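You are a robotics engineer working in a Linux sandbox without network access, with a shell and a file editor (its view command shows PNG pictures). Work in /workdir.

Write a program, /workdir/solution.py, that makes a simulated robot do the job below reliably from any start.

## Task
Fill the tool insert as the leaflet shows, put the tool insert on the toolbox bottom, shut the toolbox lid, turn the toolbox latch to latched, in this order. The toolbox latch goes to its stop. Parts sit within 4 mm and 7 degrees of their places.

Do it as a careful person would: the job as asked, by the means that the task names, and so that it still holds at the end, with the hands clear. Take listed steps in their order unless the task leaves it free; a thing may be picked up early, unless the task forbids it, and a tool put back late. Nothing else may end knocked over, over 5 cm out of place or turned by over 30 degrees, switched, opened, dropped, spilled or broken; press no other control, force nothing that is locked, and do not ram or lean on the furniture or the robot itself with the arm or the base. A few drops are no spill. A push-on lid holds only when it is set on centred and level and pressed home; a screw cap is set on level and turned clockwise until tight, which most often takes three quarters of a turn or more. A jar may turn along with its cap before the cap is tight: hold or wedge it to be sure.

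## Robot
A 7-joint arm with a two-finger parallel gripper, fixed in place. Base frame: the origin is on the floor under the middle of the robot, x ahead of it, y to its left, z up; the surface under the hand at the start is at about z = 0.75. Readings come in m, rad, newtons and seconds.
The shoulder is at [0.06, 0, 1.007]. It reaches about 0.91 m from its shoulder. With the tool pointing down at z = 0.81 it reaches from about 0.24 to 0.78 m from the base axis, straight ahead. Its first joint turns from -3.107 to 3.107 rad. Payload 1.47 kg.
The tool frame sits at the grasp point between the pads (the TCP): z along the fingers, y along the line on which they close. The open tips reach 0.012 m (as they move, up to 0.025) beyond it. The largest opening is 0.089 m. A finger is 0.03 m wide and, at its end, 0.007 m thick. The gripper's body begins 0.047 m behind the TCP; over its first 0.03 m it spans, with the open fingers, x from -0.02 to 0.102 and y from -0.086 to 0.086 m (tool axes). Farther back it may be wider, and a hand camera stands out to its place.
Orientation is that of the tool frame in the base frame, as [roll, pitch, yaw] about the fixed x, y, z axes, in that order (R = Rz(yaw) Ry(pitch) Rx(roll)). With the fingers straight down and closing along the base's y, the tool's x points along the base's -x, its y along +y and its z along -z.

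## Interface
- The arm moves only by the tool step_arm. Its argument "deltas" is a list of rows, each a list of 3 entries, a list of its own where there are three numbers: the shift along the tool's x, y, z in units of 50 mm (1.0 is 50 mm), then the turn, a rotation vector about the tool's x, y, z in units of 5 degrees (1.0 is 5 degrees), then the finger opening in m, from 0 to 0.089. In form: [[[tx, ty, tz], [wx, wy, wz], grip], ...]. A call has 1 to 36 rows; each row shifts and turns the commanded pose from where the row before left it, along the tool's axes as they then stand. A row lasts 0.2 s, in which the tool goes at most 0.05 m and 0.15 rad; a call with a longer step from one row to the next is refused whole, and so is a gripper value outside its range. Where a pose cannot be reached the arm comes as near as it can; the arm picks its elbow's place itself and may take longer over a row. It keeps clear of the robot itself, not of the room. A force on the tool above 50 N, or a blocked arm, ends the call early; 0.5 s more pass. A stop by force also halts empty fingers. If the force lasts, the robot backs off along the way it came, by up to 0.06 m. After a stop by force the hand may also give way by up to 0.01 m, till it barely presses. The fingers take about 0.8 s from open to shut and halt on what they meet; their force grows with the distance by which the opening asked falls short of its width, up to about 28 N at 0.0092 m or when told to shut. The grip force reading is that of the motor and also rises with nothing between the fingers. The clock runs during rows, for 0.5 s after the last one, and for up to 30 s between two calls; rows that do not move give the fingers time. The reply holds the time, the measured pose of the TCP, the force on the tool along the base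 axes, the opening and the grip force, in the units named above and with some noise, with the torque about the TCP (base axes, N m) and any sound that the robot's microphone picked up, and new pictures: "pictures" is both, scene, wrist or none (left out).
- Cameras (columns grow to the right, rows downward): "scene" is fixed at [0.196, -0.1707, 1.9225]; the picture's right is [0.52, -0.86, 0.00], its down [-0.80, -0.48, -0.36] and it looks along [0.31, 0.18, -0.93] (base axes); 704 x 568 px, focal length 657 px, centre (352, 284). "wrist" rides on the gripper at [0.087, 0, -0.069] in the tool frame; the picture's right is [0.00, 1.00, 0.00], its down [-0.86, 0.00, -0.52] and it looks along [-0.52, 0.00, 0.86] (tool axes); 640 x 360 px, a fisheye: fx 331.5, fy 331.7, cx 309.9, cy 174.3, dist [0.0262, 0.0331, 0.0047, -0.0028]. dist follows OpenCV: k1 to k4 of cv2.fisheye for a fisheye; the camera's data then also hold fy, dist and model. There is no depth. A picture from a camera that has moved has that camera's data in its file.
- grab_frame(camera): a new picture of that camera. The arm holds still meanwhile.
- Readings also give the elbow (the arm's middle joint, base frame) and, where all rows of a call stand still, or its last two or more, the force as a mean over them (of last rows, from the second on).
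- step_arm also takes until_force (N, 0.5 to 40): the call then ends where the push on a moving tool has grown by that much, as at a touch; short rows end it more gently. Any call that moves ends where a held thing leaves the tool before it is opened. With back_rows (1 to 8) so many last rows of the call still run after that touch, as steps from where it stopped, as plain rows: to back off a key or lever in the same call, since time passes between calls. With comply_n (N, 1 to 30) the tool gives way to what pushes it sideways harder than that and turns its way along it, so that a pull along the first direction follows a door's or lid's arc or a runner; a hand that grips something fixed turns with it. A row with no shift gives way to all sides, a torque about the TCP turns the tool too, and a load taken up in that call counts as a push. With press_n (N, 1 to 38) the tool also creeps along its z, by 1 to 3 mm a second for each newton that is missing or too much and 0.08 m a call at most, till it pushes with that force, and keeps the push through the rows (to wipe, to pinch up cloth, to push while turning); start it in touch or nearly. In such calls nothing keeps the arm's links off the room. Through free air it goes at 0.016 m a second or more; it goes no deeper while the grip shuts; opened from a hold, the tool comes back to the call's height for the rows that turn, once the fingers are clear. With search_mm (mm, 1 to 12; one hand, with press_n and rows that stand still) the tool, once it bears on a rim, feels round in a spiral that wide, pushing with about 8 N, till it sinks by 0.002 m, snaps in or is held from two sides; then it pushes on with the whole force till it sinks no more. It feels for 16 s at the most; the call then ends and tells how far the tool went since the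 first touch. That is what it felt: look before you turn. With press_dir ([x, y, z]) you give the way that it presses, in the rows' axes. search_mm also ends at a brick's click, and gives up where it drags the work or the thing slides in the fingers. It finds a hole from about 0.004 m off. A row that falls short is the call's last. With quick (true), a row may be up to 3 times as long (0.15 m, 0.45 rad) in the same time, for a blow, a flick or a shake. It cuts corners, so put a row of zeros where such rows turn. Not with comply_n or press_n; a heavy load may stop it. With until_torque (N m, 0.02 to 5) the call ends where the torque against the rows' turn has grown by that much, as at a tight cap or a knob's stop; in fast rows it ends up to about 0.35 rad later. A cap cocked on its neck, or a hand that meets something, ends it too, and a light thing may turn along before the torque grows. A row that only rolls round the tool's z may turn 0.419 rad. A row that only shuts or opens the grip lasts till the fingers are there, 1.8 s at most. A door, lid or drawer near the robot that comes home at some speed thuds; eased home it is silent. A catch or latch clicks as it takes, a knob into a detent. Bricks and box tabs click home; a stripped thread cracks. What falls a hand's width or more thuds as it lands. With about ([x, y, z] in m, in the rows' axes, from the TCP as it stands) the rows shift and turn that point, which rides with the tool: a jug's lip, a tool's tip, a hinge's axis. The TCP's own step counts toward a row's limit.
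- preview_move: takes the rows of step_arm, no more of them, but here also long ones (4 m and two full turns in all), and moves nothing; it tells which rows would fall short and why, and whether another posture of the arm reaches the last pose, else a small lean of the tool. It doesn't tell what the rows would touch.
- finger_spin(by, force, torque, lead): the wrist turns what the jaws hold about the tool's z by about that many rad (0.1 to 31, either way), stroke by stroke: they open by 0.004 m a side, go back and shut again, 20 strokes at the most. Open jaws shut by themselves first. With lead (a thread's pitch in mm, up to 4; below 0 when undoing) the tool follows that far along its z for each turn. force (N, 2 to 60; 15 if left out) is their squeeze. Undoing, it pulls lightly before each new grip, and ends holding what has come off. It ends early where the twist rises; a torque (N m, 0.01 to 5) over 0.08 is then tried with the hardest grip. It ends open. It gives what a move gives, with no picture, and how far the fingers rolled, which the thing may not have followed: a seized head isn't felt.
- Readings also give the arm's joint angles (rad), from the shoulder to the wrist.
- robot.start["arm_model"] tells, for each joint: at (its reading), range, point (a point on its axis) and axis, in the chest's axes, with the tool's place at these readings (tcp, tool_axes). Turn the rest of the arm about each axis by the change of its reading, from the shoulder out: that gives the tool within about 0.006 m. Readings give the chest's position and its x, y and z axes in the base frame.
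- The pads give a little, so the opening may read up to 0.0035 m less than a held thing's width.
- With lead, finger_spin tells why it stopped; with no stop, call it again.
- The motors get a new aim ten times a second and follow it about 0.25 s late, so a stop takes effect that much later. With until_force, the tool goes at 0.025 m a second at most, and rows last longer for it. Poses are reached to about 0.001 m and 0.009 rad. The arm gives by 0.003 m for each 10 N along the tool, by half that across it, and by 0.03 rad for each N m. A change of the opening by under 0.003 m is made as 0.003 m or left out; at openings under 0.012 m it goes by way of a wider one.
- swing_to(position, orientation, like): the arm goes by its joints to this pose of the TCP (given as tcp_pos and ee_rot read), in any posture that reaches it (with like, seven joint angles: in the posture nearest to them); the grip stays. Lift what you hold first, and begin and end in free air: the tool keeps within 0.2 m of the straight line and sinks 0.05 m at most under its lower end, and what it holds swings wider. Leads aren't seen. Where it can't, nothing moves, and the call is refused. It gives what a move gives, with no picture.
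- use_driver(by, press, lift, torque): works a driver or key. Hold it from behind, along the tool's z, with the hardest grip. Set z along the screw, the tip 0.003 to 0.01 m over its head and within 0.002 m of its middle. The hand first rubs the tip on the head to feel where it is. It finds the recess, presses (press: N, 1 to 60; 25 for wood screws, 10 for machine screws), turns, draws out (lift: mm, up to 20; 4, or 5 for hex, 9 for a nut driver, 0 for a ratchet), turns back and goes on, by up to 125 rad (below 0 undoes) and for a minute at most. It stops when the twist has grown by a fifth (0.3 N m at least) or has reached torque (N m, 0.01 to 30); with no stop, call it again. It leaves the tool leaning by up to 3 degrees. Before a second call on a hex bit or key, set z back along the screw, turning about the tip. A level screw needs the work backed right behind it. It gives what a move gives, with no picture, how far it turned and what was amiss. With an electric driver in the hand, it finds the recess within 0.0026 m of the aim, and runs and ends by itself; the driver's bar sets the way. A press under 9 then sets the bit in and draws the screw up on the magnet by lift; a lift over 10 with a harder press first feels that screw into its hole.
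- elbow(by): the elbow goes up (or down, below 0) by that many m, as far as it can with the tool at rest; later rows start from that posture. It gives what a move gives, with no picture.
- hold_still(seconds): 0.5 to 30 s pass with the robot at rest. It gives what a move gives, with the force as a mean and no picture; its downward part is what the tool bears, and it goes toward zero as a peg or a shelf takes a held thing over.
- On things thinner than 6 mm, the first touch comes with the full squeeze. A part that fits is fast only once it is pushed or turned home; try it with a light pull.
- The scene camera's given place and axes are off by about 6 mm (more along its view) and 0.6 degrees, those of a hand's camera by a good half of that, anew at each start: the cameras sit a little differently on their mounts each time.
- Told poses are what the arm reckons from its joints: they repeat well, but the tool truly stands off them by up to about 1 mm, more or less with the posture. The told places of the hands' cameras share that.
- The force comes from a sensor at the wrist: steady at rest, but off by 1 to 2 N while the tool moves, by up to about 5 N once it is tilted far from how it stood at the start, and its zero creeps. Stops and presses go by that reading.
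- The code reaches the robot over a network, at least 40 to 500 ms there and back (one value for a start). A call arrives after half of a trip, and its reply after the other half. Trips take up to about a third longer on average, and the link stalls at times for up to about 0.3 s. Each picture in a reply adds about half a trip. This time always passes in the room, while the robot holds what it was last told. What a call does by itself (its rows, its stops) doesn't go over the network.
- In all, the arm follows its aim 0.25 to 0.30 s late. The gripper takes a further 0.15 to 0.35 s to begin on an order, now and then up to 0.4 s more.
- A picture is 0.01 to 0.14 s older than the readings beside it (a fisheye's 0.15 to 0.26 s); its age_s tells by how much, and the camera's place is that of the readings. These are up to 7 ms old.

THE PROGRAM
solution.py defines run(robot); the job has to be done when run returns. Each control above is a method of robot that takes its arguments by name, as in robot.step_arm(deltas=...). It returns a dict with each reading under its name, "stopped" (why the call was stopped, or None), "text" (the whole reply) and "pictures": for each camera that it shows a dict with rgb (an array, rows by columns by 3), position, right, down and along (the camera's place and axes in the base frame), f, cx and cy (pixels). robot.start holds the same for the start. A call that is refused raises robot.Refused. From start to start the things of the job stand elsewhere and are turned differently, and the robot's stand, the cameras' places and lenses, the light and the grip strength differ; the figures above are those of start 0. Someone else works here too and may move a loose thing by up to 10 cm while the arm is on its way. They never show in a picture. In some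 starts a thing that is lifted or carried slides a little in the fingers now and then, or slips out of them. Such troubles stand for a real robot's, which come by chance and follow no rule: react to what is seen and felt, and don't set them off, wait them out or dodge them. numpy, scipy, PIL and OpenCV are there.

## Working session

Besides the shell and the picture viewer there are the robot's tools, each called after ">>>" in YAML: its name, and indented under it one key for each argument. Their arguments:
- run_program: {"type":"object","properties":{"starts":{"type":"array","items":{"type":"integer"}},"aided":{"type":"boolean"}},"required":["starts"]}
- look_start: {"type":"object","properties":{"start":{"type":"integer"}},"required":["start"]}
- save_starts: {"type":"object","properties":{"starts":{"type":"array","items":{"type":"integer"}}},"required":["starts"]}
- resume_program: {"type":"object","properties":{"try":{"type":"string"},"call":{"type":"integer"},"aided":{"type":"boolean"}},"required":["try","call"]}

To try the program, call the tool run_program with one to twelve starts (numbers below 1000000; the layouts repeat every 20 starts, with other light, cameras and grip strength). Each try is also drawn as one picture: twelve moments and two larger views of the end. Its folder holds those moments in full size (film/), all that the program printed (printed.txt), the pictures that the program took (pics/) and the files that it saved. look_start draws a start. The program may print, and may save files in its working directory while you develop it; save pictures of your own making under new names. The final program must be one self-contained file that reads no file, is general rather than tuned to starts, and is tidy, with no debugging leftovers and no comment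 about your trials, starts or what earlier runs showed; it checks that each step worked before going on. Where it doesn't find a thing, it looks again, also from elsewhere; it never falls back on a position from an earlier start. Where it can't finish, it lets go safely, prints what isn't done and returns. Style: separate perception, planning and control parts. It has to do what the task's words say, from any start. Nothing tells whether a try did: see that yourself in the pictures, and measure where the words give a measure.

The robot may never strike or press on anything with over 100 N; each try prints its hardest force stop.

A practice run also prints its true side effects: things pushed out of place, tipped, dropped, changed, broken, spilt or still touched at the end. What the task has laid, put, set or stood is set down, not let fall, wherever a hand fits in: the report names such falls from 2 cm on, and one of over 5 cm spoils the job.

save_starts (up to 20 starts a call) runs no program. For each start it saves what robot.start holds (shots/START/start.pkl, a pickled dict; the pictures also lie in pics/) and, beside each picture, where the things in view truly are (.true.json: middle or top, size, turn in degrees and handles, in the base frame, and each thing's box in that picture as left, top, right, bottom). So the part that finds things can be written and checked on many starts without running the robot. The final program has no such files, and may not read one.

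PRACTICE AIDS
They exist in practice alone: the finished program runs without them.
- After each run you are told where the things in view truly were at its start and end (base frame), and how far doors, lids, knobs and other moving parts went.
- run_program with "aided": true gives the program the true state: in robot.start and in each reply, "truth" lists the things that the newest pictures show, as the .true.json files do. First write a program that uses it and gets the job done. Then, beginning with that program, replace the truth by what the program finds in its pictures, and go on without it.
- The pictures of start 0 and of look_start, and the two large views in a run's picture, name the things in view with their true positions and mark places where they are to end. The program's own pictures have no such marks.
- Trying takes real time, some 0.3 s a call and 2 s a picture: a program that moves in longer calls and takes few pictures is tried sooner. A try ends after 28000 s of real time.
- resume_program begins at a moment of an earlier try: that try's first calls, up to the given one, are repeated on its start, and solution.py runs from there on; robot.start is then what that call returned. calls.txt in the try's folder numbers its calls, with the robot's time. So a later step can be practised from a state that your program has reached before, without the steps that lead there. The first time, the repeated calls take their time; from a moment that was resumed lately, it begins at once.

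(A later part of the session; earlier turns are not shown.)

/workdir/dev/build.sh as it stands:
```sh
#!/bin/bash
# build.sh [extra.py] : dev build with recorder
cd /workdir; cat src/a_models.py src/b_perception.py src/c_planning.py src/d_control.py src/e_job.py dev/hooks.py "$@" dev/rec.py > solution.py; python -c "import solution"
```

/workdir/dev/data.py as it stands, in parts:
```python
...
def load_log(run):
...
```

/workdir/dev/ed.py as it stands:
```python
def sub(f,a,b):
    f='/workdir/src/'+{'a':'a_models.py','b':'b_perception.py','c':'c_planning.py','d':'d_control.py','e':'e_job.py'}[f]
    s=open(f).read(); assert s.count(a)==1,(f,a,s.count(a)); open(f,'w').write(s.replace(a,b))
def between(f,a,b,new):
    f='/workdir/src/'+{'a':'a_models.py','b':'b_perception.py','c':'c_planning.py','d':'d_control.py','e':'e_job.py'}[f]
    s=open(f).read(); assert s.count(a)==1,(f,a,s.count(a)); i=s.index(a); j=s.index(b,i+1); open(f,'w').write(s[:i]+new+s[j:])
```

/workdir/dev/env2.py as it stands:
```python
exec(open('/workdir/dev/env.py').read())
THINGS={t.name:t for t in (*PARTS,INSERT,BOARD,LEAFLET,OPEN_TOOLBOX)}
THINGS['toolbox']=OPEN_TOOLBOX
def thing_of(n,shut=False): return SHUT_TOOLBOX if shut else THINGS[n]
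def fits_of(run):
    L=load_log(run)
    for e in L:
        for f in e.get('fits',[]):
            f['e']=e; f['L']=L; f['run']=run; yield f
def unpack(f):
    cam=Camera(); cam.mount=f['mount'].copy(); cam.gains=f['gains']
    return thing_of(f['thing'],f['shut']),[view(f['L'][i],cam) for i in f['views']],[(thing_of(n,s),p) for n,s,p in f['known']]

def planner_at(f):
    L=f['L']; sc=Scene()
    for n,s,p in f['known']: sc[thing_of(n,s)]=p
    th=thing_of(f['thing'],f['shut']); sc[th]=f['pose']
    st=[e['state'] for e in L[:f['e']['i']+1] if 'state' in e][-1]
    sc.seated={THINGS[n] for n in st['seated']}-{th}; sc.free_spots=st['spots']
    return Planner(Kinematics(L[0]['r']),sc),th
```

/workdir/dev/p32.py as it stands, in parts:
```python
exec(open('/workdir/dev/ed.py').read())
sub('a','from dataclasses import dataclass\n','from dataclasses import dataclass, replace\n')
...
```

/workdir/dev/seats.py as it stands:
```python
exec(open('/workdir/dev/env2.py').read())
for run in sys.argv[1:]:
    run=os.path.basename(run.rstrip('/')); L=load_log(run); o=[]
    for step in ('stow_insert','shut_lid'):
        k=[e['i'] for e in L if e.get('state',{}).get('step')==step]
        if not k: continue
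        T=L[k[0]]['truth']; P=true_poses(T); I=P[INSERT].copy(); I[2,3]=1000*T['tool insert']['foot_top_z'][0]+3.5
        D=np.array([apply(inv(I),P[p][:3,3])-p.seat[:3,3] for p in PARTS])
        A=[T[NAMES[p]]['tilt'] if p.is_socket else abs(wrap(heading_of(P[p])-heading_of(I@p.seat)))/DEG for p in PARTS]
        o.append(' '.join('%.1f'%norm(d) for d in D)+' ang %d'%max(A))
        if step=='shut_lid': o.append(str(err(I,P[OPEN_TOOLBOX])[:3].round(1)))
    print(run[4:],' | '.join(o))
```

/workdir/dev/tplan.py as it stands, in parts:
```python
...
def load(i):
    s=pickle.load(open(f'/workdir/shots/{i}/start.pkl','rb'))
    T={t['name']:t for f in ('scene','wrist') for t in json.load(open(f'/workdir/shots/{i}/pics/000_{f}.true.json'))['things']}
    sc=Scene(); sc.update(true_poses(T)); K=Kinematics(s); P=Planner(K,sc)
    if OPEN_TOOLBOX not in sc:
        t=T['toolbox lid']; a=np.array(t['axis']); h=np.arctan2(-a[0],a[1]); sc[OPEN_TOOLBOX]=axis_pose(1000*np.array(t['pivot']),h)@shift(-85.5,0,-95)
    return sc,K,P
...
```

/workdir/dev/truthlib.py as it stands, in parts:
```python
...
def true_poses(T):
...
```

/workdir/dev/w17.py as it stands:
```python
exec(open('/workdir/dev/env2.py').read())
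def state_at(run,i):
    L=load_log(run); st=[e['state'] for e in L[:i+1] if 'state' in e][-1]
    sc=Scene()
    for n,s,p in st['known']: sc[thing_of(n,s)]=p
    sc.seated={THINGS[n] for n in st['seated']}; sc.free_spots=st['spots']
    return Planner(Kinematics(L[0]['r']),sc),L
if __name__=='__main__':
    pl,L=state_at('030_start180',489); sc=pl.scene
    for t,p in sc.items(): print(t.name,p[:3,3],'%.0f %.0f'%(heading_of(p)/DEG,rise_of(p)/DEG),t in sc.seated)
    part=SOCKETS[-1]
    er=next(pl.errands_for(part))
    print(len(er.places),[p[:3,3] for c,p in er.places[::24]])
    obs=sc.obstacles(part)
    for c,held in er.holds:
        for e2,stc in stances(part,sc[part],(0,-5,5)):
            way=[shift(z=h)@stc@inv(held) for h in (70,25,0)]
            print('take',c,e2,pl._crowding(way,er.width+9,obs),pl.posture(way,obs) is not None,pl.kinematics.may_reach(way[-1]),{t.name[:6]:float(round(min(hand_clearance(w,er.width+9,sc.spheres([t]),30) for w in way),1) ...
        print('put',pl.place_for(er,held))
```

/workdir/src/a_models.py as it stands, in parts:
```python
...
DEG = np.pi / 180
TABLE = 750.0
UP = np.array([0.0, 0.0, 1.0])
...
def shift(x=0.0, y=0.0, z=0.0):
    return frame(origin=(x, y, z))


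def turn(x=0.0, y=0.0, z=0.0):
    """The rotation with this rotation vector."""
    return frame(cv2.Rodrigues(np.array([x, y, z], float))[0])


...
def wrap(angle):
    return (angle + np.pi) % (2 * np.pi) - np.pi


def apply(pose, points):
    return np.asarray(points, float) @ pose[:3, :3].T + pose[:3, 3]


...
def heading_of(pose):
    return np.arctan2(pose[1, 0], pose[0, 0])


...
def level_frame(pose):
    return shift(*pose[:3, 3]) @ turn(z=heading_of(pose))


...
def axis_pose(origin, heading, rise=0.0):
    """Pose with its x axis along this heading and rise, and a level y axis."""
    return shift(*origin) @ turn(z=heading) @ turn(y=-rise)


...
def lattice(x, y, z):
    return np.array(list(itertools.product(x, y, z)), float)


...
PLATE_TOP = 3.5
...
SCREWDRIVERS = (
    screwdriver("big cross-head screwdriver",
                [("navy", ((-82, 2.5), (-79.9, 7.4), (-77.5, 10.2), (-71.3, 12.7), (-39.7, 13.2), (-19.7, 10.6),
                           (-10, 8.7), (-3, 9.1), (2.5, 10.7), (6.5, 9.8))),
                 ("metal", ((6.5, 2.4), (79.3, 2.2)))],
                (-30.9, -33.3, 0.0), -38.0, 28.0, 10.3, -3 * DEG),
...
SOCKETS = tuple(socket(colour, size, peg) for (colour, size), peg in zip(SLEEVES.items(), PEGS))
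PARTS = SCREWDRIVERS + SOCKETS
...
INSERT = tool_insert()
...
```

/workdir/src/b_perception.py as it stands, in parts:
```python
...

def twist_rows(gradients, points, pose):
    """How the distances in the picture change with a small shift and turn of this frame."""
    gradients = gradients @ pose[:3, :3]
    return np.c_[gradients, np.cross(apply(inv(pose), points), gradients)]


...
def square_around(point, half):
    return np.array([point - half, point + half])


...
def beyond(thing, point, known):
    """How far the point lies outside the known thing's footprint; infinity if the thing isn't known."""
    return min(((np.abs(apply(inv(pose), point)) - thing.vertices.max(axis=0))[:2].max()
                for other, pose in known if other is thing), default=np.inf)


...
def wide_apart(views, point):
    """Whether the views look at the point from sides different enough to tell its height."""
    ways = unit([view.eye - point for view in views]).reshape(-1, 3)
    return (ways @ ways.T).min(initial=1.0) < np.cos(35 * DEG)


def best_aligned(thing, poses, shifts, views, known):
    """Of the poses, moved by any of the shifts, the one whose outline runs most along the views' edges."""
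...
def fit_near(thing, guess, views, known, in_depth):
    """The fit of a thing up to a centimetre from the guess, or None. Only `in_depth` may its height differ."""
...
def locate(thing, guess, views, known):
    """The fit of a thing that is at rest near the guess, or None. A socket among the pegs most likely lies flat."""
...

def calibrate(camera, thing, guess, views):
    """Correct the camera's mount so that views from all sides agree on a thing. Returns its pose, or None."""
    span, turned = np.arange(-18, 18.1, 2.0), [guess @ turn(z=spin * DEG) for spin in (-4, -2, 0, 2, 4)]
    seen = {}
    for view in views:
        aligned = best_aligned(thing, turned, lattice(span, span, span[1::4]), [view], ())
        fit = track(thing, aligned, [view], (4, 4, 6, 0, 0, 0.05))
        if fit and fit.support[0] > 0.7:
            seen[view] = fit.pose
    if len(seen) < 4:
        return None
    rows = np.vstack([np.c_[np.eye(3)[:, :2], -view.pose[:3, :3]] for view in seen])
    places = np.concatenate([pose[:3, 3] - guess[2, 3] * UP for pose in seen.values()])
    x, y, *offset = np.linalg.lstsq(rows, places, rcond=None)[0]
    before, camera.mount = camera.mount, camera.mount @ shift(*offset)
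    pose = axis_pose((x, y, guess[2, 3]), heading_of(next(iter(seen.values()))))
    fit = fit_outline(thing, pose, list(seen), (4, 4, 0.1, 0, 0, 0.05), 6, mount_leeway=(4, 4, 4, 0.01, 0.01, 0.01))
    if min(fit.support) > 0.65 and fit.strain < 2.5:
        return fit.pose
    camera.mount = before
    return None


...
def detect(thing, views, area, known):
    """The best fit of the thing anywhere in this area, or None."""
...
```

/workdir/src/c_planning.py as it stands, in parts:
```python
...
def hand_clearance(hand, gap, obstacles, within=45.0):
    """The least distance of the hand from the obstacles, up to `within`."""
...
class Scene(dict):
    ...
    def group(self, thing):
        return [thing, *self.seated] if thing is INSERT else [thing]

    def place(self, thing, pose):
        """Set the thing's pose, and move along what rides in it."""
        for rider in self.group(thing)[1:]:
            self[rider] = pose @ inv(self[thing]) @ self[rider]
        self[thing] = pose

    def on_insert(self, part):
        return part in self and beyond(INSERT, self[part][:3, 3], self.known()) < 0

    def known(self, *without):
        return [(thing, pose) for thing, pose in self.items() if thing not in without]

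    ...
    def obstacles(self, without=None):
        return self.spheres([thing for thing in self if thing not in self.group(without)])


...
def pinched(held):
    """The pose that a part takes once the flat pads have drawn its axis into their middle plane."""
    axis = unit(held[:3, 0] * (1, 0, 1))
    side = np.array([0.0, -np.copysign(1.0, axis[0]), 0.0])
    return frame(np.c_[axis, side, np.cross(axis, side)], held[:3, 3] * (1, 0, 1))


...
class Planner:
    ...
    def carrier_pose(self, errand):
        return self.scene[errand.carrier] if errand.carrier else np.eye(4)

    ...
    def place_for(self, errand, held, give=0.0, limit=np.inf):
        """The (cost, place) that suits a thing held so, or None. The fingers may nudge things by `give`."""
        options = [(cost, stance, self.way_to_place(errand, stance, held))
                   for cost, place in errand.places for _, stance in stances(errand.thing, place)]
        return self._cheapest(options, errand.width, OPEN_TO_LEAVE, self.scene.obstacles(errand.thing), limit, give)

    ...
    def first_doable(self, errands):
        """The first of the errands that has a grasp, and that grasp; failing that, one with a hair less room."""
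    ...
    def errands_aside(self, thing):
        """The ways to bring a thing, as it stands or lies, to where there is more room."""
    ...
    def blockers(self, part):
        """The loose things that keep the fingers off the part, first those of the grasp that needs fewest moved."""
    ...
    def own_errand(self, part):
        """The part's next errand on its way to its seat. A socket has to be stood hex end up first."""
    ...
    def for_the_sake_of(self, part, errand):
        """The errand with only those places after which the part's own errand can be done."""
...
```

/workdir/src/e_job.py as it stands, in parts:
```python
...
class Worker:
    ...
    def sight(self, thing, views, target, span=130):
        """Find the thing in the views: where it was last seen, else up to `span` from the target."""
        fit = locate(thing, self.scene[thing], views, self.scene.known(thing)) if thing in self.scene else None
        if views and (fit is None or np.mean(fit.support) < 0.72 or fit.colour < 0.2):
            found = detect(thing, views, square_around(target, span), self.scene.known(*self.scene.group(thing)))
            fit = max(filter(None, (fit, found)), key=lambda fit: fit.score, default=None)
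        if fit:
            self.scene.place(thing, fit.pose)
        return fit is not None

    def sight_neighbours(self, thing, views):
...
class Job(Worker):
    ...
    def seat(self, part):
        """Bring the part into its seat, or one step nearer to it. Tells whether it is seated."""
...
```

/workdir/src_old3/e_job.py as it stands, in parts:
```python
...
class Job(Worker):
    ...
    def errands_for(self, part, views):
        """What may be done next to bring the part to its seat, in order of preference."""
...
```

```bash
cd /workdir; cat > dev/w23.py <<'E'
exec(open('/workdir/dev/env2.py').read())
import pickle,multiprocessing as mp
C=pickle.load(open('/workdir/dev/sdcases.pkl','rb'))
def fallen(part,guess,views,known):
    base=np.r_[guess[:2,3],TABLE+PLATE_TOP]
    poses=[axis_pose(base,heading_of(guess)+t*DEG,r*DEG) for t in range(-16,17,4) for r in (-7,0,7)]
    shifts=apply(turn(z=heading_of(guess)),lattice(np.arange(-20,21,4),np.arange(-16,17,2),np.arange(6,25,3)))
    g=best_aligned(part,[shift(z=15)@p for p in poses],shifts-15*UP,views,known)
    return g,fit_near(part,g,views,known,True)
def one(c):
    name,i,nm=c
    f=[f for f in fits_of(name) if f['e']['i']==i and f['thing']==nm and f['who'] in('fit_near','locate')][0]
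    th,V,K=unpack(f); t=f['e']['truth'][NAMES[th]]; tp=1000*np.array(t['centre']); t0=time.time()
    g,fit=fallen(th,f['guess'],V,K)
    return '%s %d %s %s wide %d '%(name,i,nm[:10],f['ok'],wide_apart(V,tp))+str(apply(inv(level_frame(g)),tp).round())+(' NONE' if fit is None else ' %s %.0f %s c%.2f'%(apply(inv(level_frame(fit.pose)),tp).round(1),wrap(t['yaw']*DEG-heading_of(fit.pose))/DEG,np.array(fit.support),fit.colour))+' %.1fs'%(time.time()-t0)
with mp.Pool(2) as P: print('\n'.join(P.map(one,C)))
E
export OMP_NUM_THREADS=1 OPENBLAS_NUM_THREADS=1; python dev/w23.py 2>&1 | cut -c1-200 | tail -40; grep -n "^PLATE_TOP\|^TABLE\|^BOARD_TOP" src/a_models.py
```

```text
024_start119 90 slim cross False wide 1 [ 0.  0. -2.] [-0.3 -0.6 -1.2] 1 [0.94 0.89] c0.77 1.6s
024_start119 98 slim cross True wide 1 [-0. -1. -2.] [-0.2 -0.5 -1.1] 0 [0.85 0.93] c0.75 1.6s
028_start179 92 slim cross True wide 1 [ 1. -1. -0.] [ 0.9 -0.8 -0.1] -0 [0.95 0.92] c0.92 1.6s
028_start179 108 slim cross True wide 1 [ 1.  0. -2.] [ 1.5 -0.3 -1. ] 0 [0.92 0.89] c0.89 1.6s
028_start179 122 slim cross True wide 1 [ 2. -2. -2.] [ 1.5 -1.1 -1.3] 0 [0.92 0.91] c0.90 1.6s
030_start180 68 slim flat  False wide 1 [ 0. -1. -2.] [ 1.1  0.3 -0.2] 0 [0.86 0.81] c0.96 1.8s
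030_start180 74 slim flat  True wide 0 [ 2.  1. -2.] [ 1.   0.1 -0.3] 0 [0.92 0.89] c0.71 1.6s
030_start180 79 slim flat  True wide 1 [ 0. -0. -2.] [ 1.5  0.1 -1. ] 0 [0.83 0.79] c0.97 1.8s
030_start180 151 mains test True wide 1 [-3. -0. -2.] [-1.4 -0.4 -0.8] -1 [0.92 0.92] c0.77 1.7s
030_start181 94 slim cross False wide 1 [-1.  0. -2.] [-1.  -0.3 -1.3] 0 [0.9  0.96] c0.75 1.6s
030_start182 68 slim flat  False wide 1 [ 1. -1. -2.] [-0.  -0.4 -0.7] -0 [0.94 0.9 ] c0.96 1.6s
030_start182 74 slim flat  False wide 1 [ 0. -1. -2.] [ 0.1 -0.5 -0.6] 0 [0.96 0.91] c1.00 1.3s
030_start183 120 mains test False wide 1 [-2. -1. -2.] [-1.1 -0.8 -1.7] -0 [0.89 0.88] c0.77 1.7s
030_start183 126 mains test False wide 0 [-1. -1. -2.] [-0.8 -0.7 -0.8] -0 [0.91 0.89] c0.67 1.6s
030_start183 132 mains test False wide 0 [-0. -1.  2.] [-1.4 -0.6 -0.2] 0 [0.89 0.83] c0.63 1.4s
030_start184 117 slim cross False wide 1 [-0.  5. -6.] NONE 1.6s
030_start185 53 big cross- False wide 1 [-4. 22.  0.] NONE 2.1s
030_start185 57 big cross- True wide 1 [-0. -1.  0.] [-0.2  0.5  1. ] -0 [0.8  0.88] c0.78 2.1s
030_start187 196 mains test True wide 1 [ 1.  0. -0.] [ 1.   0.  -0.7] 0 [0.85 0.85] c0.71 1.7s
030_start187 207 mains test True wide 1 [ 0.  0. -0.] [ 1.3 -0.3 -0.7] 0 [0.88 0.83] c0.77 1.7s
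030_start187 559 big cross- True wide 1 [ 0. -0. -4.] [0.2 0.7 0.2] 1 [0.75 0.77] c0.88 2.0s
030_start187 563 big cross- True wide 1 [ 0.  1. -0.] [0.2 0.7 0.6] 1 [0.78 0.81] c0.91 2.0s
030_start188 149 mains test False wide 1 [ 0. -2. -2.] [ 0.4 -2.2 -1.3] 1 [0.93 0.96] c0.79 1.7s
030_start194 74 slim flat  False wide 1 [4. 3. 2.] [ 1.3  0.9 -0.6] -1 [0.87 0.86] c1.00 1.5s
030_start194 84 slim flat  False wide 0 [ 0.  1. -4.] [ 1.6  0.9 -1.1] -1 [0.96 0.88] c0.24 1.3s
030_start194 90 slim flat  False wide 0 [-2. -0.  5.] NONE 1.0s
23:TABLE = 750.0
210:BOARD_TOP = 9.0
211:PLATE_TOP = 3.5
```

```bash
cd /workdir; cat > dev/p33.py <<'E'
exec(open('/workdir/dev/ed.py').read())
sub('b','''def calibrate(camera, thing, guess, views):''','''def locate_on_cradles(screwdriver, guess, views, known):
    """The fit of a screwdriver that has come down anyhow on the insert under the guess, or None."""
    if beyond(INSERT, guess[:3, 3], known) > 30:
        return None
    middle, heading = (*guess[:2, 3], TABLE + PLATE_TOP + 15), heading_of(guess)
    poses = [axis_pose(middle, heading + side * DEG, rise * DEG) for side in range(-16, 17, 4) for rise in (-7, 0, 7)]
    shifts = apply(turn(z=heading), lattice(range(-20, 21, 4), range(-16, 17, 2), range(-9, 10, 3)))
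    fit = fit_near(screwdriver, best_aligned(screwdriver, poses, shifts, views, known), views, known, in_depth=True)
    return fit if is_sure(fit) else None


def calibrate(camera, thing, guess, views):''')
sub('b','''def twist_rows(''','''def is_sure(fit):
    return fit is not None and np.mean(fit.support) >= 0.72 and fit.colour >= 0.2


def twist_rows(''')
between('e','''        fit = locate(thing, self.scene[thing], views, self.scene.known(thing)) if''','''        if fit:
            self.scene.place(thing, fit.pose)
        return fit is not None''','''        last, known = self.scene.get(thing), self.scene.known(thing)
        fits = [] if last is None else [locate(thing, last, views, known)]
        if fits and not is_sure(fits[0]) and thing in SCREWDRIVERS and len(views) > 1:
            fits.append(locate_on_cradles(thing, last, views, known))
        if views and not any(map(is_sure, fits)):
            fits.append(detect(thing, views, square_around(target, span), self.scene.known(*self.scene.group(thing))))
        fit = max(filter(None, fits), key=lambda fit: fit.score, default=None)
''')
E
python dev/p33.py; grep -n "def lattice" -A4 src/a_models.py; sed -n '/def sight(/,/return fit is not None/p' src/e_job.py; export OMP_NUM_THREADS=1 OPENBLAS_NUM_THREADS=1
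cat > dev/w24.py <<'E'
__name__='x'
exec(open('/workdir/dev/w17.py').read())
for run,i,part in (('030_start184',233,SOCKETS[1]),('030_start180',489,SOCKETS[5]),('030_start188',197,SOCKETS[1])):
    pl,L=state_at(run,i); sc=pl.scene; print(run)
    for k in range(6):
        t0=time.time(); er,gr=pl.first_doable(pl.errands_for(part))
        if er is None: print('STUCK'); break
        h=inv(gr) if er.thing is INSERT or er.by_the_ends else pinched(inv(gr))
        sc.seated.discard(er.thing); place=pl.carrier_pose(er)@pl.place_for(er,h,2.0)[1]
        print('  ',er.thing.name,er.by_the_ends,len(er.holds),'room %.1f'%hand_clearance(sc[er.thing]@gr,er.width+9,sc.obstacles(er.thing)),sc[er.thing][:3,3],'->',place[:3,3],'%.0fs'%(time.time()-t0))
        sc.place(er.thing,place)
        if er.carrier is INSERT: break
E
python dev/w24.py 2>&1 | cut -c1-200 | tail -30
```

```text
107:def lattice(x, y, z):
108-    return np.array(list(itertools.product(x, y, z)), float)
109-
110-
111-def rounded_outline(x, y, z, radius):
    def sight(self, thing, views, target, span=130):
        """Find the thing in the views: where it was last seen, else up to `span` from the target."""
        last, known = self.scene.get(thing), self.scene.known(thing)
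        fits = [] if last is None else [locate(thing, last, views, known)]
        if fits and not is_sure(fits[0]) and thing in SCREWDRIVERS and len(views) > 1:
            fits.append(locate_on_cradles(thing, last, views, known))
        if views and not any(map(is_sure, fits)):
            fits.append(detect(thing, views, square_around(target, span), self.scene.known(*self.scene.group(thing))))
        fit = max(filter(None, fits), key=lambda fit: fit.score, default=None)
        if fit:
            self.scene.place(thing, fit.pose)
        return fit is not None
030_start184
   tool insert False 24 room 21.3 [ 468.99 -290.3   753.5 ] -> [ 468.99 -200.3   753.5 ] 5s
   yellow socket False 2 room 2.8 [ 396.02 -351.72  760.  ] -> [ 369.63 -442.33  762.5 ] 0s
   yellow socket False 41 room 45.0 [ 369.63 -442.33  762.5 ] -> [ 423.3 -252.4  766.7] 1s
030_start180
   white socket False 186 room 45.0 [ 454.67 -143.65  758.  ] -> [ 454.67 -143.65  758.  ] 1s
   white socket False 2 room 45.0 [ 454.67 -143.65  758.  ] -> [ 454.67 -143.65  762.5 ] 0s
   white socket False 41 room 45.0 [ 454.67 -143.65  762.5 ] -> [582.78  40.48 766.7 ] 0s
030_start188
   tool insert False 24 room 7.6 [518.57  76.76 753.5 ] -> [454.93  13.12 753.5 ] 13s
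   yellow socket False 41 room 37.9 [403.84 240.89 762.5 ] -> [480.98  77.33 766.7 ] 1s
```

```bash
cd /workdir; python dev/seats.py runs/030_* 2>&1 | cut -c1-220 | tail -24; for s in 180 181 182 183 185 187 190; do echo -n "$s: "; grep -E '^  dab|^== put .*socket|^!! ' runs/030_start$s/p.txt | awk '/dab/{n++; nm=$2; v=$4$5$6; next} {if(n) printf "%s %s x%d %s; ", nm, v, n, ($1=="!!"?"SETBACK "$6$7:""); n=0} END{if(n) printf "%s x%d",nm,n; print ""}'; done
```

```text
start180 
start181 1.9 0.9 1.6 0.8 1.0 1.0 1.0 0.7 0.7 0.9 ang 180 | 1.9 1.6 1.7 0.7 0.9 0.4 1.0 0.7 1.1 0.5 ang 180 | [2.2 0.6 6.5]
start182 1.5 1.3 0.9 1.2 0.8 0.8 0.8 0.8 0.8 0.8 ang 180 | 1.5 1.9 1.8 1.0 0.7 0.4 0.9 0.5 1.1 1.0 ang 179 | [ 1.2 -0.8  6.5]
start183 1.7 1.5 1.2 1.8 1.9 1.0 1.0 1.8 1.0 1.8 ang 0 | 1.7 0.8 1.4 0.6 1.0 1.1 1.6 0.7 0.8 0.5 ang 0 | [2.5 1.4 6.5]
start184 
start185 2.6 1.6 1.6 1.2 1.0 1.4 1.3 1.6 1.2 1.1 ang 1 | 3.3 2.1 1.1 0.6 0.6 0.4 0.7 0.5 0.5 0.7 ang 1 | [2.  0.2 6.5]
start187 3.6 2.2 1.0 1.2 0.8 0.9 1.0 0.9 0.8 1.0 ang 0 | 2.3 1.5 1.8 0.8 0.5 1.4 1.2 0.8 1.2 1.7 ang 0 | [2.9 0.8 6.5]
start188 
start190 2.3 1.4 1.3 1.1 1.6 0.8 1.2 1.4 0.8 1.3 ang 0 | 2.3 1.4 1.3 1.1 0.6 1.0 1.4 1.2 0.6 1.0 ang 0 | [3.  0.5 6.5]
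start194 
180: pink [-2.5-1.40. x5 ; purple [-2.10.0. x4 SETBACK slippedout; 
181: yellow [-0.8-1.50. x1 SETBACK slippedout; pink [-2.0.0.] x1 ; 
182: pink [-1.32.30. x2 ; 
183: green [-0.-2.60. x5 ; yellow [-0.8-1.40. x1 ; 
185: yellow [-2.30.0. x2 ; white x5
187: yellow [0.2.80. x2 ; red [1.1-1.9 x5 ; 
190: green [1.7-1. x6 SETBACK slippedout; pink [1.3-2.3 x8 SETBACK isn'twhere; 
```

```bash
cd /workdir; cat > dev/p34.py <<'E'
exec(open('/workdir/dev/ed.py').read())
between('c','''        scene = self.scene
        yield self.own_errand(part)''','''        for thing in self.blockers(part):''','''        scene = self.scene
        yield self.own_errand(part)
        if scene.on_insert(part):
            for errand in self.errands_aside(part):
                yield from (self.for_the_sake_of(part, errand), errand)
        for stray in PARTS:
            if stray not in (part, *scene.seated) and scene.on_insert(stray):
                yield from self.errands_aside(stray)
        if not scene.on_insert(part):
            for errand in itertools.chain(self.errands_aside(part), self.errands_aside(INSERT)):
                yield self.for_the_sake_of(part, errand)
''')
E
python dev/p34.py; export OMP_NUM_THREADS=1 OPENBLAS_NUM_THREADS=1; python dev/w24.py 2>&1 | cut -c1-200 | head -6; for s in 180 181 190; do echo "-- $s"; grep -E '^  dab|^== (put|seat|take) |^!! |^DROP' runs/030_start$s/p.txt | grep -A2 '^  dab' | uniq -c | cut -c1-90 | tr '\n' '|' | sed 's/  */ /g'; echo; done
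```

```text
030_start184
   green socket False 41 room 3.7 [ 398.11 -320.76  766.76] -> [ 237.4  -380.64  762.5 ] 4s
   yellow socket False 116 room 0.6 [ 396.02 -351.72  760.  ] -> [ 199.66 -521.59  756.5 ] 1s
   yellow socket False 2 room 45.0 [ 199.66 -521.59  756.5 ] -> [ 199.66 -521.59  762.5 ] 0s
   yellow socket False 41 room 45.0 [ 199.66 -521.59  762.5 ] -> [ 423.3 -342.4  766.7] 1s
030_start180
-- 180
 5 dab pink socket [-2.5 -1.4 0. ]| 1 == seat purple socket @331 | 1 == take purple socket @337 | 1 --| 4 dab purple socket [-2.1 0. 0. ]| 1 == seat white socket @359 | 1 == take white socket @379 |
-- 181
 1 dab yellow socket [-0.8 -1.5 0. ]| 1 == seat red socket @178 | 1 == take red socket @182 | 1 --| 1 dab pink socket [-2. 0. 0.]| 1 == seat purple socket @293 | 1 == take purple socket @299 |
-- 190
 6 dab green socket [ 1.7 -1. 0. ]| 1 == seat yellow socket @177 | 1 == take yellow socket @183 | 1 --| 8 dab pink socket [ 1.3 -2.3 0. ]| 1 == seat purple socket @331 | 1 == take purple socket @337 |
```

```bash
cd /workdir; cat dev/seats.py; python dev/seats.py runs/026_* runs/027_* runs/028_* 2>&1 | cut -c1-140 | tail -34; sed -n '/^def track_in_seat/,/^def guesses/p' src/b_perception.py
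```

```text
exec(open('/workdir/dev/env2.py').read())
for run in sys.argv[1:]:
    run=os.path.basename(run.rstrip('/')); L=load_log(run); o=[]
    for step in ('stow_insert','shut_lid'):
        k=[e['i'] for e in L if e.get('state',{}).get('step')==step]
        if not k: continue
        T=L[k[0]]['truth']; P=true_poses(T); I=P[INSERT].copy(); I[2,3]=1000*T['tool insert']['foot_top_z'][0]+3.5
        D=np.array([apply(inv(I),P[p][:3,3])-p.seat[:3,3] for p in PARTS])
        A=[T[NAMES[p]]['tilt'] if p.is_socket else abs(wrap(heading_of(P[p])-heading_of(I@p.seat)))/DEG for p in PARTS]
        o.append(' '.join('%.1f'%norm(d) for d in D)+' ang %d'%max(A))
        if step=='shut_lid': o.append(str(err(I,P[OPEN_TOOLBOX])[:3].round(1)))
    print(run[4:],' | '.join(o))
start119 2.1 1.9 1.6 1.4 0.8 0.8 1.1 0.8 0.8 0.8 ang 0 | 2.0 1.3 1.1 1.2 0.8 1.1 1.2 0.8 0.9 1.0 ang 0 | [ 2.1 -0.7  6.5]
start120 1.7 0.9 0.8 1.4 1.0 0.8 0.8 0.9 0.7 1.0 ang 0 | 1.6 1.2 0.8 1.4 0.6 1.1 1.0 1.7 0.8 1.5 ang 0 | [1.9 0.6 6.5]
start122 2.6 1.3 0.7 1.0 0.9 1.0 0.8 0.8 0.7 0.7 ang 0 | 2.0 1.3 1.1 1.1 0.8 1.1 1.2 0.8 0.4 1.0 ang 0 | [2.  0.3 6.5]
start126 1.8 0.9 1.0 1.0 1.1 1.1 0.8 1.0 0.9 1.2 ang 0 | 1.8 1.5 0.9 0.8 0.8 0.9 0.4 0.9 0.6 0.8 ang 0 | [2.7 0.9 6.5]
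start129 2.2 1.9 1.3 0.6 1.0 1.6 0.8 1.6 1.4 1.2 ang 0 | 2.1 1.3 1.0 0.9 0.5 0.6 0.6 0.4 0.6 0.6 ang 0 | [2.2 0.1 6.5]
start130 2.3 1.0 1.0 1.1 0.8 0.7 1.1 1.1 0.8 0.9 ang 0 | 1.7 1.6 1.3 1.4 0.7 0.6 0.7 0.3 0.6 1.0 ang 0 | [1.8 1.3 6.5]
start133 3.0 2.2 1.0 2.5 1.0 0.7 0.9 0.9 1.0 0.8 ang 0 | 3.4 2.0 0.5 2.3 1.0 1.1 1.5 1.6 1.7 2.0 ang 0 | [3.  0.2 6.5]
start134 2.1 1.1 1.6 1.5 1.2 1.4 0.9 1.4 1.1 1.8 ang 0 | 2.8 1.9 0.7 0.5 0.4 0.8 1.0 0.6 1.1 1.2 ang 0 | [4.  0.5 6.5]
start136 3.4 1.8 1.3 0.9 1.1 1.2 1.3 1.4 1.5 0.8 ang 0 | 2.5 1.1 1.0 0.7 0.5 0.4 0.4 0.5 0.3 0.4 ang 0 | [ 2.  -0.1  6.5]
start137 1.7 0.8 1.3 1.2 0.7 0.7 1.2 0.8 0.8 1.1 ang 0 | 2.1 0.7 0.6 1.0 0.6 0.5 0.5 0.6 0.6 0.7 ang 0 | [ 3.2 -0.1  6.5]
start87 2.2 2.5 1.0 1.9 0.8 0.8 0.7 0.8 0.8 0.8 ang 0 | 2.0 2.5 0.7 2.1 1.4 0.8 0.4 1.5 1.0 1.7 ang 0 | [ 1.2 -0.7  6.5]
start88 1.8 0.8 0.9 0.7 1.1 1.4 0.9 1.2 1.5 0.9 ang 0 | 1.8 0.7 0.6 0.6 0.8 1.0 0.6 0.8 1.2 1.1 ang 0 | [ 1.9 -0.7  6.5]
start142 2.2 0.7 0.9 0.7 1.0 1.4 1.6 1.2 1.1 2.1 ang 0 | 2.7 1.0 1.7 1.1 0.7 0.8 0.6 0.4 0.8 0.6 ang 0 | [2.  0.3 6.5]
start143 2.3 0.8 0.5 0.6 1.1 1.1 0.8 0.8 0.8 0.8 ang 0 | 2.2 1.0 0.7 0.9 0.9 0.7 0.6 0.9 0.7 1.2 ang 0 | [ 1.9 -0.6  6.5]
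start146 1.6 0.8 0.7 0.8 0.9 0.7 0.8 0.9 1.1 0.8 ang 0 | 1.7 0.8 1.4 1.0 1.1 0.6 0.9 0.9 1.2 0.8 ang 0 | [ 2.2 -0.   6.5]
start147 2.3 1.4 1.2 0.6 0.9 1.4 1.2 1.1 0.8 1.5 ang 0 | 1.7 1.9 1.4 1.8 1.1 1.3 1.2 0.7 1.4 1.6 ang 1 | [ 2.2 -0.4  6.5]
start149 2.2 1.9 1.0 0.9 1.0 0.9 0.8 0.9 0.8 0.9 ang 0 | 1.8 1.0 1.0 1.4 0.8 0.6 0.8 0.4 1.0 0.6 ang 1 | [ 1.4 -0.4  6.5]
start153 2.0 0.8 0.7 0.8 0.9 0.7 1.4 0.9 0.8 1.0 ang 0 | 1.7 1.6 1.0 1.5 1.6 1.3 1.0 1.0 0.9 1.2 ang 0 | [2.9 1.2 6.5]
start154 2.7 0.9 0.8 0.8 1.0 1.0 1.0 0.7 0.7 0.8 ang 0 | 2.6 1.5 1.0 1.1 0.8 1.0 0.5 0.6 0.6 0.9 ang 0 | [ 3.1 -0.6  6.5]
start159 2.1 1.0 1.4 1.4 1.0 1.5 1.1 1.2 0.8 1.1 ang 0 | 1.7 0.7 1.3 1.2 0.7 0.6 0.9 0.3 0.6 0.4 ang 0 | [3.  0.5 6.5]
start147 2.6 2.6 1.0 0.7 0.8 0.7 0.8 0.8 0.7 0.9 ang 0 | 2.0 1.6 1.4 0.6 1.7 1.5 1.0 0.6 1.4 0.9 ang 0 | [1.  0.3 6.5]
start160 1.7 1.6 1.5 0.6 1.0 1.5 1.2 0.9 1.2 1.1 ang 0 | 1.8 1.6 0.8 0.6 1.3 1.1 1.0 1.0 0.8 1.5 ang 0 | [ 2.2 -0.4  6.5]
start162 2.4 0.6 1.6 1.2 0.8 1.0 1.0 1.3 1.3 1.0 ang 0 | 2.7 1.7 1.4 0.6 0.8 0.4 0.6 0.4 1.1 0.7 ang 0 | [ 1.2 -0.8  6.5]
start164 1.9 1.5 0.7 0.6 0.8 2.0 1.3 1.5 0.9 2.0 ang 0 | 2.3 1.5 1.2 0.9 0.5 0.4 1.1 0.8 1.2 0.9 ang 0 | [ 2.1 -0.7  6.5]
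start166 2.3 1.0 1.3 0.9 1.3 1.1 1.4 1.0 1.4 1.2 ang 0 | 2.7 0.7 1.4 1.0 0.4 0.6 0.9 0.9 1.2 0.8 ang 0 | [1.3 0.4 6.5]
start169 
start171 2.0 0.9 0.8 1.0 0.9 0.7 0.8 0.9 0.8 1.6 ang 0 | 1.7 0.6 1.3 0.7 1.0 0.9 0.8 1.4 1.0 1.4 ang 0 | [3.1 0.3 6.5]
start173 2.3 1.9 1.5 1.4 0.8 1.1 1.1 1.1 0.9 0.9 ang 0 | 2.3 1.2 1.4 2.2 0.4 0.3 1.0 0.6 0.7 1.2 ang 0 | [3.  0.2 6.5]
start174 1.7 1.6 0.6 1.8 1.0 0.9 0.9 1.0 0.9 0.9 ang 0 | 2.0 2.5 1.0 2.0 1.1 0.8 0.4 0.6 0.9 1.2 ang 0 | [3.  0.4 6.5]
start176 2.0 1.7 0.7 0.8 1.1 1.0 0.9 0.9 1.0 1.3 ang 0 | 1.6 1.5 1.0 0.7 0.5 0.4 0.4 0.5 0.3 0.4 ang 0 | [3.1 0.8 6.5]
start178 
start179 3.1 1.9 1.0 1.0 1.0 1.2 1.0 1.5 1.4 1.4 ang 0 | 2.3 1.4 1.6 1.1 0.7 1.3 0.9 0.9 0.6 1.1 ang 1 | [2.  0.3 6.5]
def track_in_seat(part, seat, views, known):
    """The fit of a part that is in or near its seat, or None. A thin shaft may be lost in the shadows there."""
    in_depth, lies = wide_apart(showing(part, seat, views, known), seat[:3, 3]), not stands(seat)
    leeway = (3, 3, 4 if in_depth else 0.5, 0, 0.03 * lies, 0.03 * lies)
    fit = track(part, seat, views, leeway, 6, known, least=0.38 if lies else 0.45)
    return fit if fit and np.mean(fit.support) >= (0.45 if lies else 0.5) else None


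def guesses_for(part, views, area, known):
```

```bash
cd /workdir; cat > dev/w25.py <<'E'
exec(open('/workdir/dev/env2.py').read())
R=[];M=[]
for run in sys.argv[1:]:
    run=os.path.basename(run.rstrip('/')); L=load_log(run)
    k=[e['i'] for e in L if e.get('state',{}).get('step')=='shut_lid']
    if not k: continue
    T=L[k[0]]['truth']; P=true_poses(T); I=P[INSERT].copy(); I[2,3]=1000*T['tool insert']['foot_top_z'][0]+3.5
    R.append([apply(inv(I),P[p][:3,3])-p.seat[:3,3] for p in PARTS])
R=np.array(R)
for j,p in enumerate(PARTS): print(p.name[:14].ljust(15),p.seat[:3,3],R[:,j].mean(0),R[:,j].std(0),R[:,j].min(0),R[:,j].max(0))
print(T['big cross-head screwdriver']); print([k for k in T]); print(T['tool insert'])
E
python dev/w25.py runs/026_* runs/027_* runs/028_* 2>&1 | cut -c1-420 | tail -14
```

```text
big cross-head  [-30.9 -33.3  15. ] [1.09 0.43 1.5 ] [0.83 0.57 0.  ] [-0.97 -0.54  1.5 ] [2.55 1.71 1.5 ]
slim flat scre  [-42.75  19.    15.  ] [ 0.32 -0.12 -0.5 ] [1.12 0.69 0.  ] [-1.4  -1.51 -0.5 ] [ 2.42  1.06 -0.5 ]
slim cross-hea  [-19.4  40.5  15. ] [-0.43 -0.38 -0.43] [0.63 0.53 0.25] [-1.15 -1.22 -0.5 ] [1.27 0.79 0.5 ]
mains tester    [-19.75  -2.8   15.  ] [0.08 0.06 0.5 ] [0.98 0.57 0.  ] [-1.26 -1.43  0.5 ] [1.99 1.23 0.5 ]
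green socket    [ 69.3 -33.   13.2] [-0.35 -0.2   0.3 ] [0.52 0.52 0.  ] [-1.5  -1.31  0.3 ] [0.91 0.9  0.3 ]
yellow socket   [69.3  0.  13.2] [-0.27 -0.16  0.3 ] [0.44 0.63 0.  ] [-1.29 -1.21  0.3 ] [0.74 1.03 0.3 ]
red socket      [69.3 33.  13.2] [-0.27 -0.12  0.3 ] [0.54 0.52 0.  ] [-1.09 -0.88  0.3 ] [0.86 1.08 0.3 ]
pink socket     [ 99.3 -33.   13.2] [-0.17 -0.21  0.3 ] [0.37 0.66 0.  ] [-1.05 -1.44  0.3 ] [0.52 1.52 0.3 ]
purple socket   [99.3  0.  13.2] [-0.24 -0.2   0.3 ] [0.43 0.72 0.  ] [-1.22 -1.21  0.3 ] [0.55 1.66 0.3 ]
white socket    [99.3 33.  13.2] [-0.32 -0.13  0.3 ] [0.42 0.88 0.  ] [-1.01 -1.64  0.3 ] [0.52 1.7  0.3 ]
{'name': 'big cross-head screwdriver', 'centre': [0.653, 0.237, 0.773], 'size': [0.159, 0.028, 0.024], 'yaw': 81.0, 'tilt': 0, 'foot_top_z': [0.761, 0.785]}
['tool insert', 'big cross-head screwdriver', 'mains tester screwdriver', 'slim flat screwdriver', 'slim cross-head screwdriver', 'red wrench socket', 'yellow wrench socket', 'green wrench socket', 'white wrench socket', 'purple wrench socket', 'pink wrench socket', 'toolbox bottom', 'toolbox lid', 'toolbox latch', 'toolbox tray', 'right tray link', 'socket board', 'tester flag label', 'leaflet', 'right cable port co
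{'name': 'tool insert', 'centre': [0.625, 0.271, 0.785], 'size': [0.228, 0.101, 0.064], 'yaw': 81.0, 'tilt': 0, 'foot_top_z': [0.753, 0.817], 'handles': [[0.634, 0.323, 0.808]]}
```

View /workdir/start0/pics/000_scene.png

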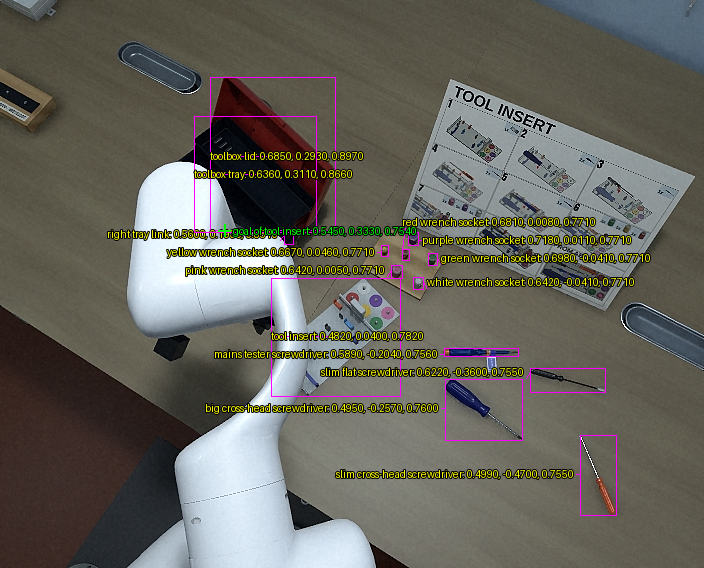

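```bash
cd /workdir; sed -n 182,243p src/a_models.py; ls shots/0/pics; python -c "
import json;d=json.load(open('shots/0/pics/'+[f for f in __import__('os').listdir('shots/0/pics') if 'scene.true' in f][0]));print(str(d)[:1500])"
```

```text
def screwdriver(name, sections, seat, grip_at, width, height, rise):
    colour, handle = max(sections, key=lambda section: max(r for _, r in section[1]))
    profile = np.vstack([section[1] for section in sections])
    along = np.linspace(handle[0][0] + 8, handle[-1][0] - 8, 7)
    beside = np.r_[lattice(along[::2], np.array([-1, 1]) * (width / 2 + 6), [0]), [(profile[0, 0] - 8, 0, 0)]]
    probes = [(colour, 1.0, lattice(along, [0], [0])), (colour, -1.0, beside), ("wood", 0.2, beside),
              ("wood", -0.3, lattice(np.linspace(15, 60, 4), [0], [0])),
              ("wood", 0.3, lattice(np.linspace(25, 60, 2), (-8, 8), [0]))]
    return Part(name, turned_pieces(sections), probes, [axis_pose((0, 0, TABLE + height), 0.0, rise)], profile=profile,
                seat=axis_pose((*seat[:2], 15.0), seat[2]), grip_at=grip_at, width=width)


def socket(colour, size, peg):
    r, sleeve = size / 2 + 2.5, colour.replace("white", "metal")
    sections = [(None, ((-12.5, r - 1), (-10.2, r - 0.4))), (sleeve, ((-10.2, r), (10, r))),
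                (None, ((10, r - 0.3), (10.8, r + 0.2), (13, r - 0.45)))]
    ring, axis = np.roll(circle(36), 1, axis=1), np.array([1.0, 0, 0])
    marks = [(edge, x * axis + radius * ring, np.cross(axis, ring), outward) for edge, x, radius, outward in (
        (sleeve, -10.2, r, -axis), (sleeve, -12.5, 0.56 * SQUARE_DRIVE, ring), ("metal", -12.5, r - 1, ring),
        (sleeve, 10, r, axis), (sleeve, 13, 0.525 * size - 0.1, ring), ("metal", 13, r - 0.4, ring))]
    within, around = lattice((-9, -4, 1), (-r / 2, r / 2), (-r / 2, r / 2)), np.roll(circle(8), 1, axis=1) * (r + 12)
    probes = [(colour, 0.25, within), (colour, -0.3, around), ("wood", 0.1, around)]
    rests = [axis_pose((0, 0, TABLE + 12.5), 0.0, np.pi / 2), shift(z=TABLE + r)]
    return Part(colour + " socket", turned_pieces(sections), probes, rests, marks,
                profile=np.array([(-12.5, r), (12.5, r)]),
                seat=axis_pose((*peg, 13.2), 0.0, np.pi / 2), width=2 * r, is_socket=True)


BOARD_TOP = 9.0
PLATE_TOP = 3.5
SOCKET_LENGTH = 25.0
SQUARE_DRIVE = 6.35

# The parts in the order of the leaflet. The insert's frame lies in the middle of its plate's
# top, with x toward the pegs.
SCREWDRIVERS = (
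    screwdriver("big cross-head screwdriver",
                [("navy", ((-82, 2.5), (-79.9, 7.4), (-77.5, 10.2), (-71.3, 12.7), (-39.7, 13.2), (-19.7, 10.6),
                           (-10, 8.7), (-3, 9.1), (2.5, 10.7), (6.5, 9.8))),
                 ("metal", ((6.5, 2.4), (79.3, 2.2)))],
                (-30.9, -33.3, 0.0), -38.0, 28.0, 10.3, -3 * DEG),
    screwdriver("slim flat screwdriver",
                [("black", ((-68, 2.4), (-66.2, 4.7), (-63.2, 5.6), (-24.1, 5.5), (-17.7, 3.3), (-11.9, 5.4),
                            (-8.3, 4.5))),
                 ("black", ((-8.3, 1.4), (54.7, 1.4))), ("metal", ((54.7, 1.7), (67.4, 2.0)))],
                (-42.75, 19.0, 0.0), -36.0, 12.0, 5.4, 0.0),
    screwdriver("slim cross-head screwdriver",
                [("orange", ((-67.8, 2.8), (-65.8, 4.9), (-62.9, 5.7), (-24.1, 5.6), (-17.5, 3.4), (-11.9, 5.6),
                             (-8.1, 4.6))),
                 ("metal", ((-8.1, 1.4), (68, 1.3)))],
                (-19.4, 40.5, np.pi), -36.0, 12.0, 5.3, -2.9 * DEG),
    screwdriver("mains tester",
                [("amber", ((-68.9, 2.8), (-66.8, 5.8), (-59.7, 6.1))),
                 ("blue", ((-59.7, 5.6), (-54.8, 7.1), (-20.1, 7.1), (-10.9, 4.5), (-2.4, 6.1), (4.3, 3.6),
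                           (49.3, 3), (52.4, 1.5))),
                 ("metal", ((52.4, 1.5), (68.4, 1.3)))],
                (-19.75, -2.8, np.pi), -27.0, 15.0, 6.5, -2.1 * DEG),
)
SLEEVES = {"green": 10, "yellow": 8, "red": 7, "pink": 13, "purple": 12, "white": 11}
PEGS = tuple(itertools.product((69.3, 99.3), (-33, 0, 33)))
SOCKETS = tuple(socket(colour, size, peg) for (colour, size), peg in zip(SLEEVES.items(), PEGS))
PARTS = SCREWDRIVERS + SOCKETS
000_scene.json
000_scene.png
000_scene.true.json
000_wrist.json
000_wrist.png
000_wrist.true.json
{'time_s': 0.0, 'things': [{'name': 'tool insert', 'centre': [0.482, 0.04, 0.782], 'size': [0.228, 0.101, 0.064], 'yaw': -17.0, 'tilt': 0, 'foot_top_z': [0.75, 0.814], 'handles': [[0.533, 0.025, 0.805]], 'box': [271, 278, 400, 396]}, {'name': 'big cross-head screwdriver', 'centre': [0.495, -0.257, 0.76], 'size': [0.159, 0.028, 0.024], 'yaw': -97.0, 'tilt': 3, 'foot_top_z': [0.744, 0.776], 'box': [445, 379, 522, 440]}, {'name': 'mains tester screwdriver', 'centre': [0.589, -0.204, 0.756], 'size': [0.137, 0.015, 0.013], 'yaw': -58.0, 'tilt': 2, 'foot_top_z': [0.746, 0.765], 'box': [444, 348, 518, 356]}, {'name': 'slim flat screwdriver', 'centre': [0.622, -0.36, 0.755], 'size': [0.135, 0.012, 0.01], 'yaw': -75.0, 'tilt': 0, 'foot_top_z': [0.75, 0.76], 'box': [530, 368, 605, 392]}, {'name': 'slim cross-head screwdriver', 'centre': [0.499, -0.47, 0.755], 'size': [0.136, 0.012, 0.01], 'yaw': 47.0, 'tilt': 3, 'foot_top_z': [0.746, 0.763], 'box': [580, 435, 616, 515]}, {'name': 'red wrench socket', 'centre': [0.681, 0.008, 0.771], 'size': [0.012, 0.012, 0.025], 'yaw': 12.0, 'tilt': 0, 'foot_top_z': [0.759, 0.784], 'box': [402, 249, 409, 260]}, {'name': 'yellow wrench socket', 'centre': [0.667, 0.046, 0.771], 'size': [0.013, 0.013, 0.025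], 'yaw': 28.0, 'tilt': 0, 'foot_top_z': [0.759, 0.784], 'box': [381, 245, 388, 256]}, {'name': 'green wrench socket', 'centre': [0.698, -0.041, 0.771], 'size': [0.015, 0.015, 0.025], 'yaw': -90.0, 'tilt': 0, 'foot_top_z': [0.759, 0.784], 'box': [428, 
```

```bash
cd /workdir; dev/build.sh dev/stress.py
```

```text
(no output)
```

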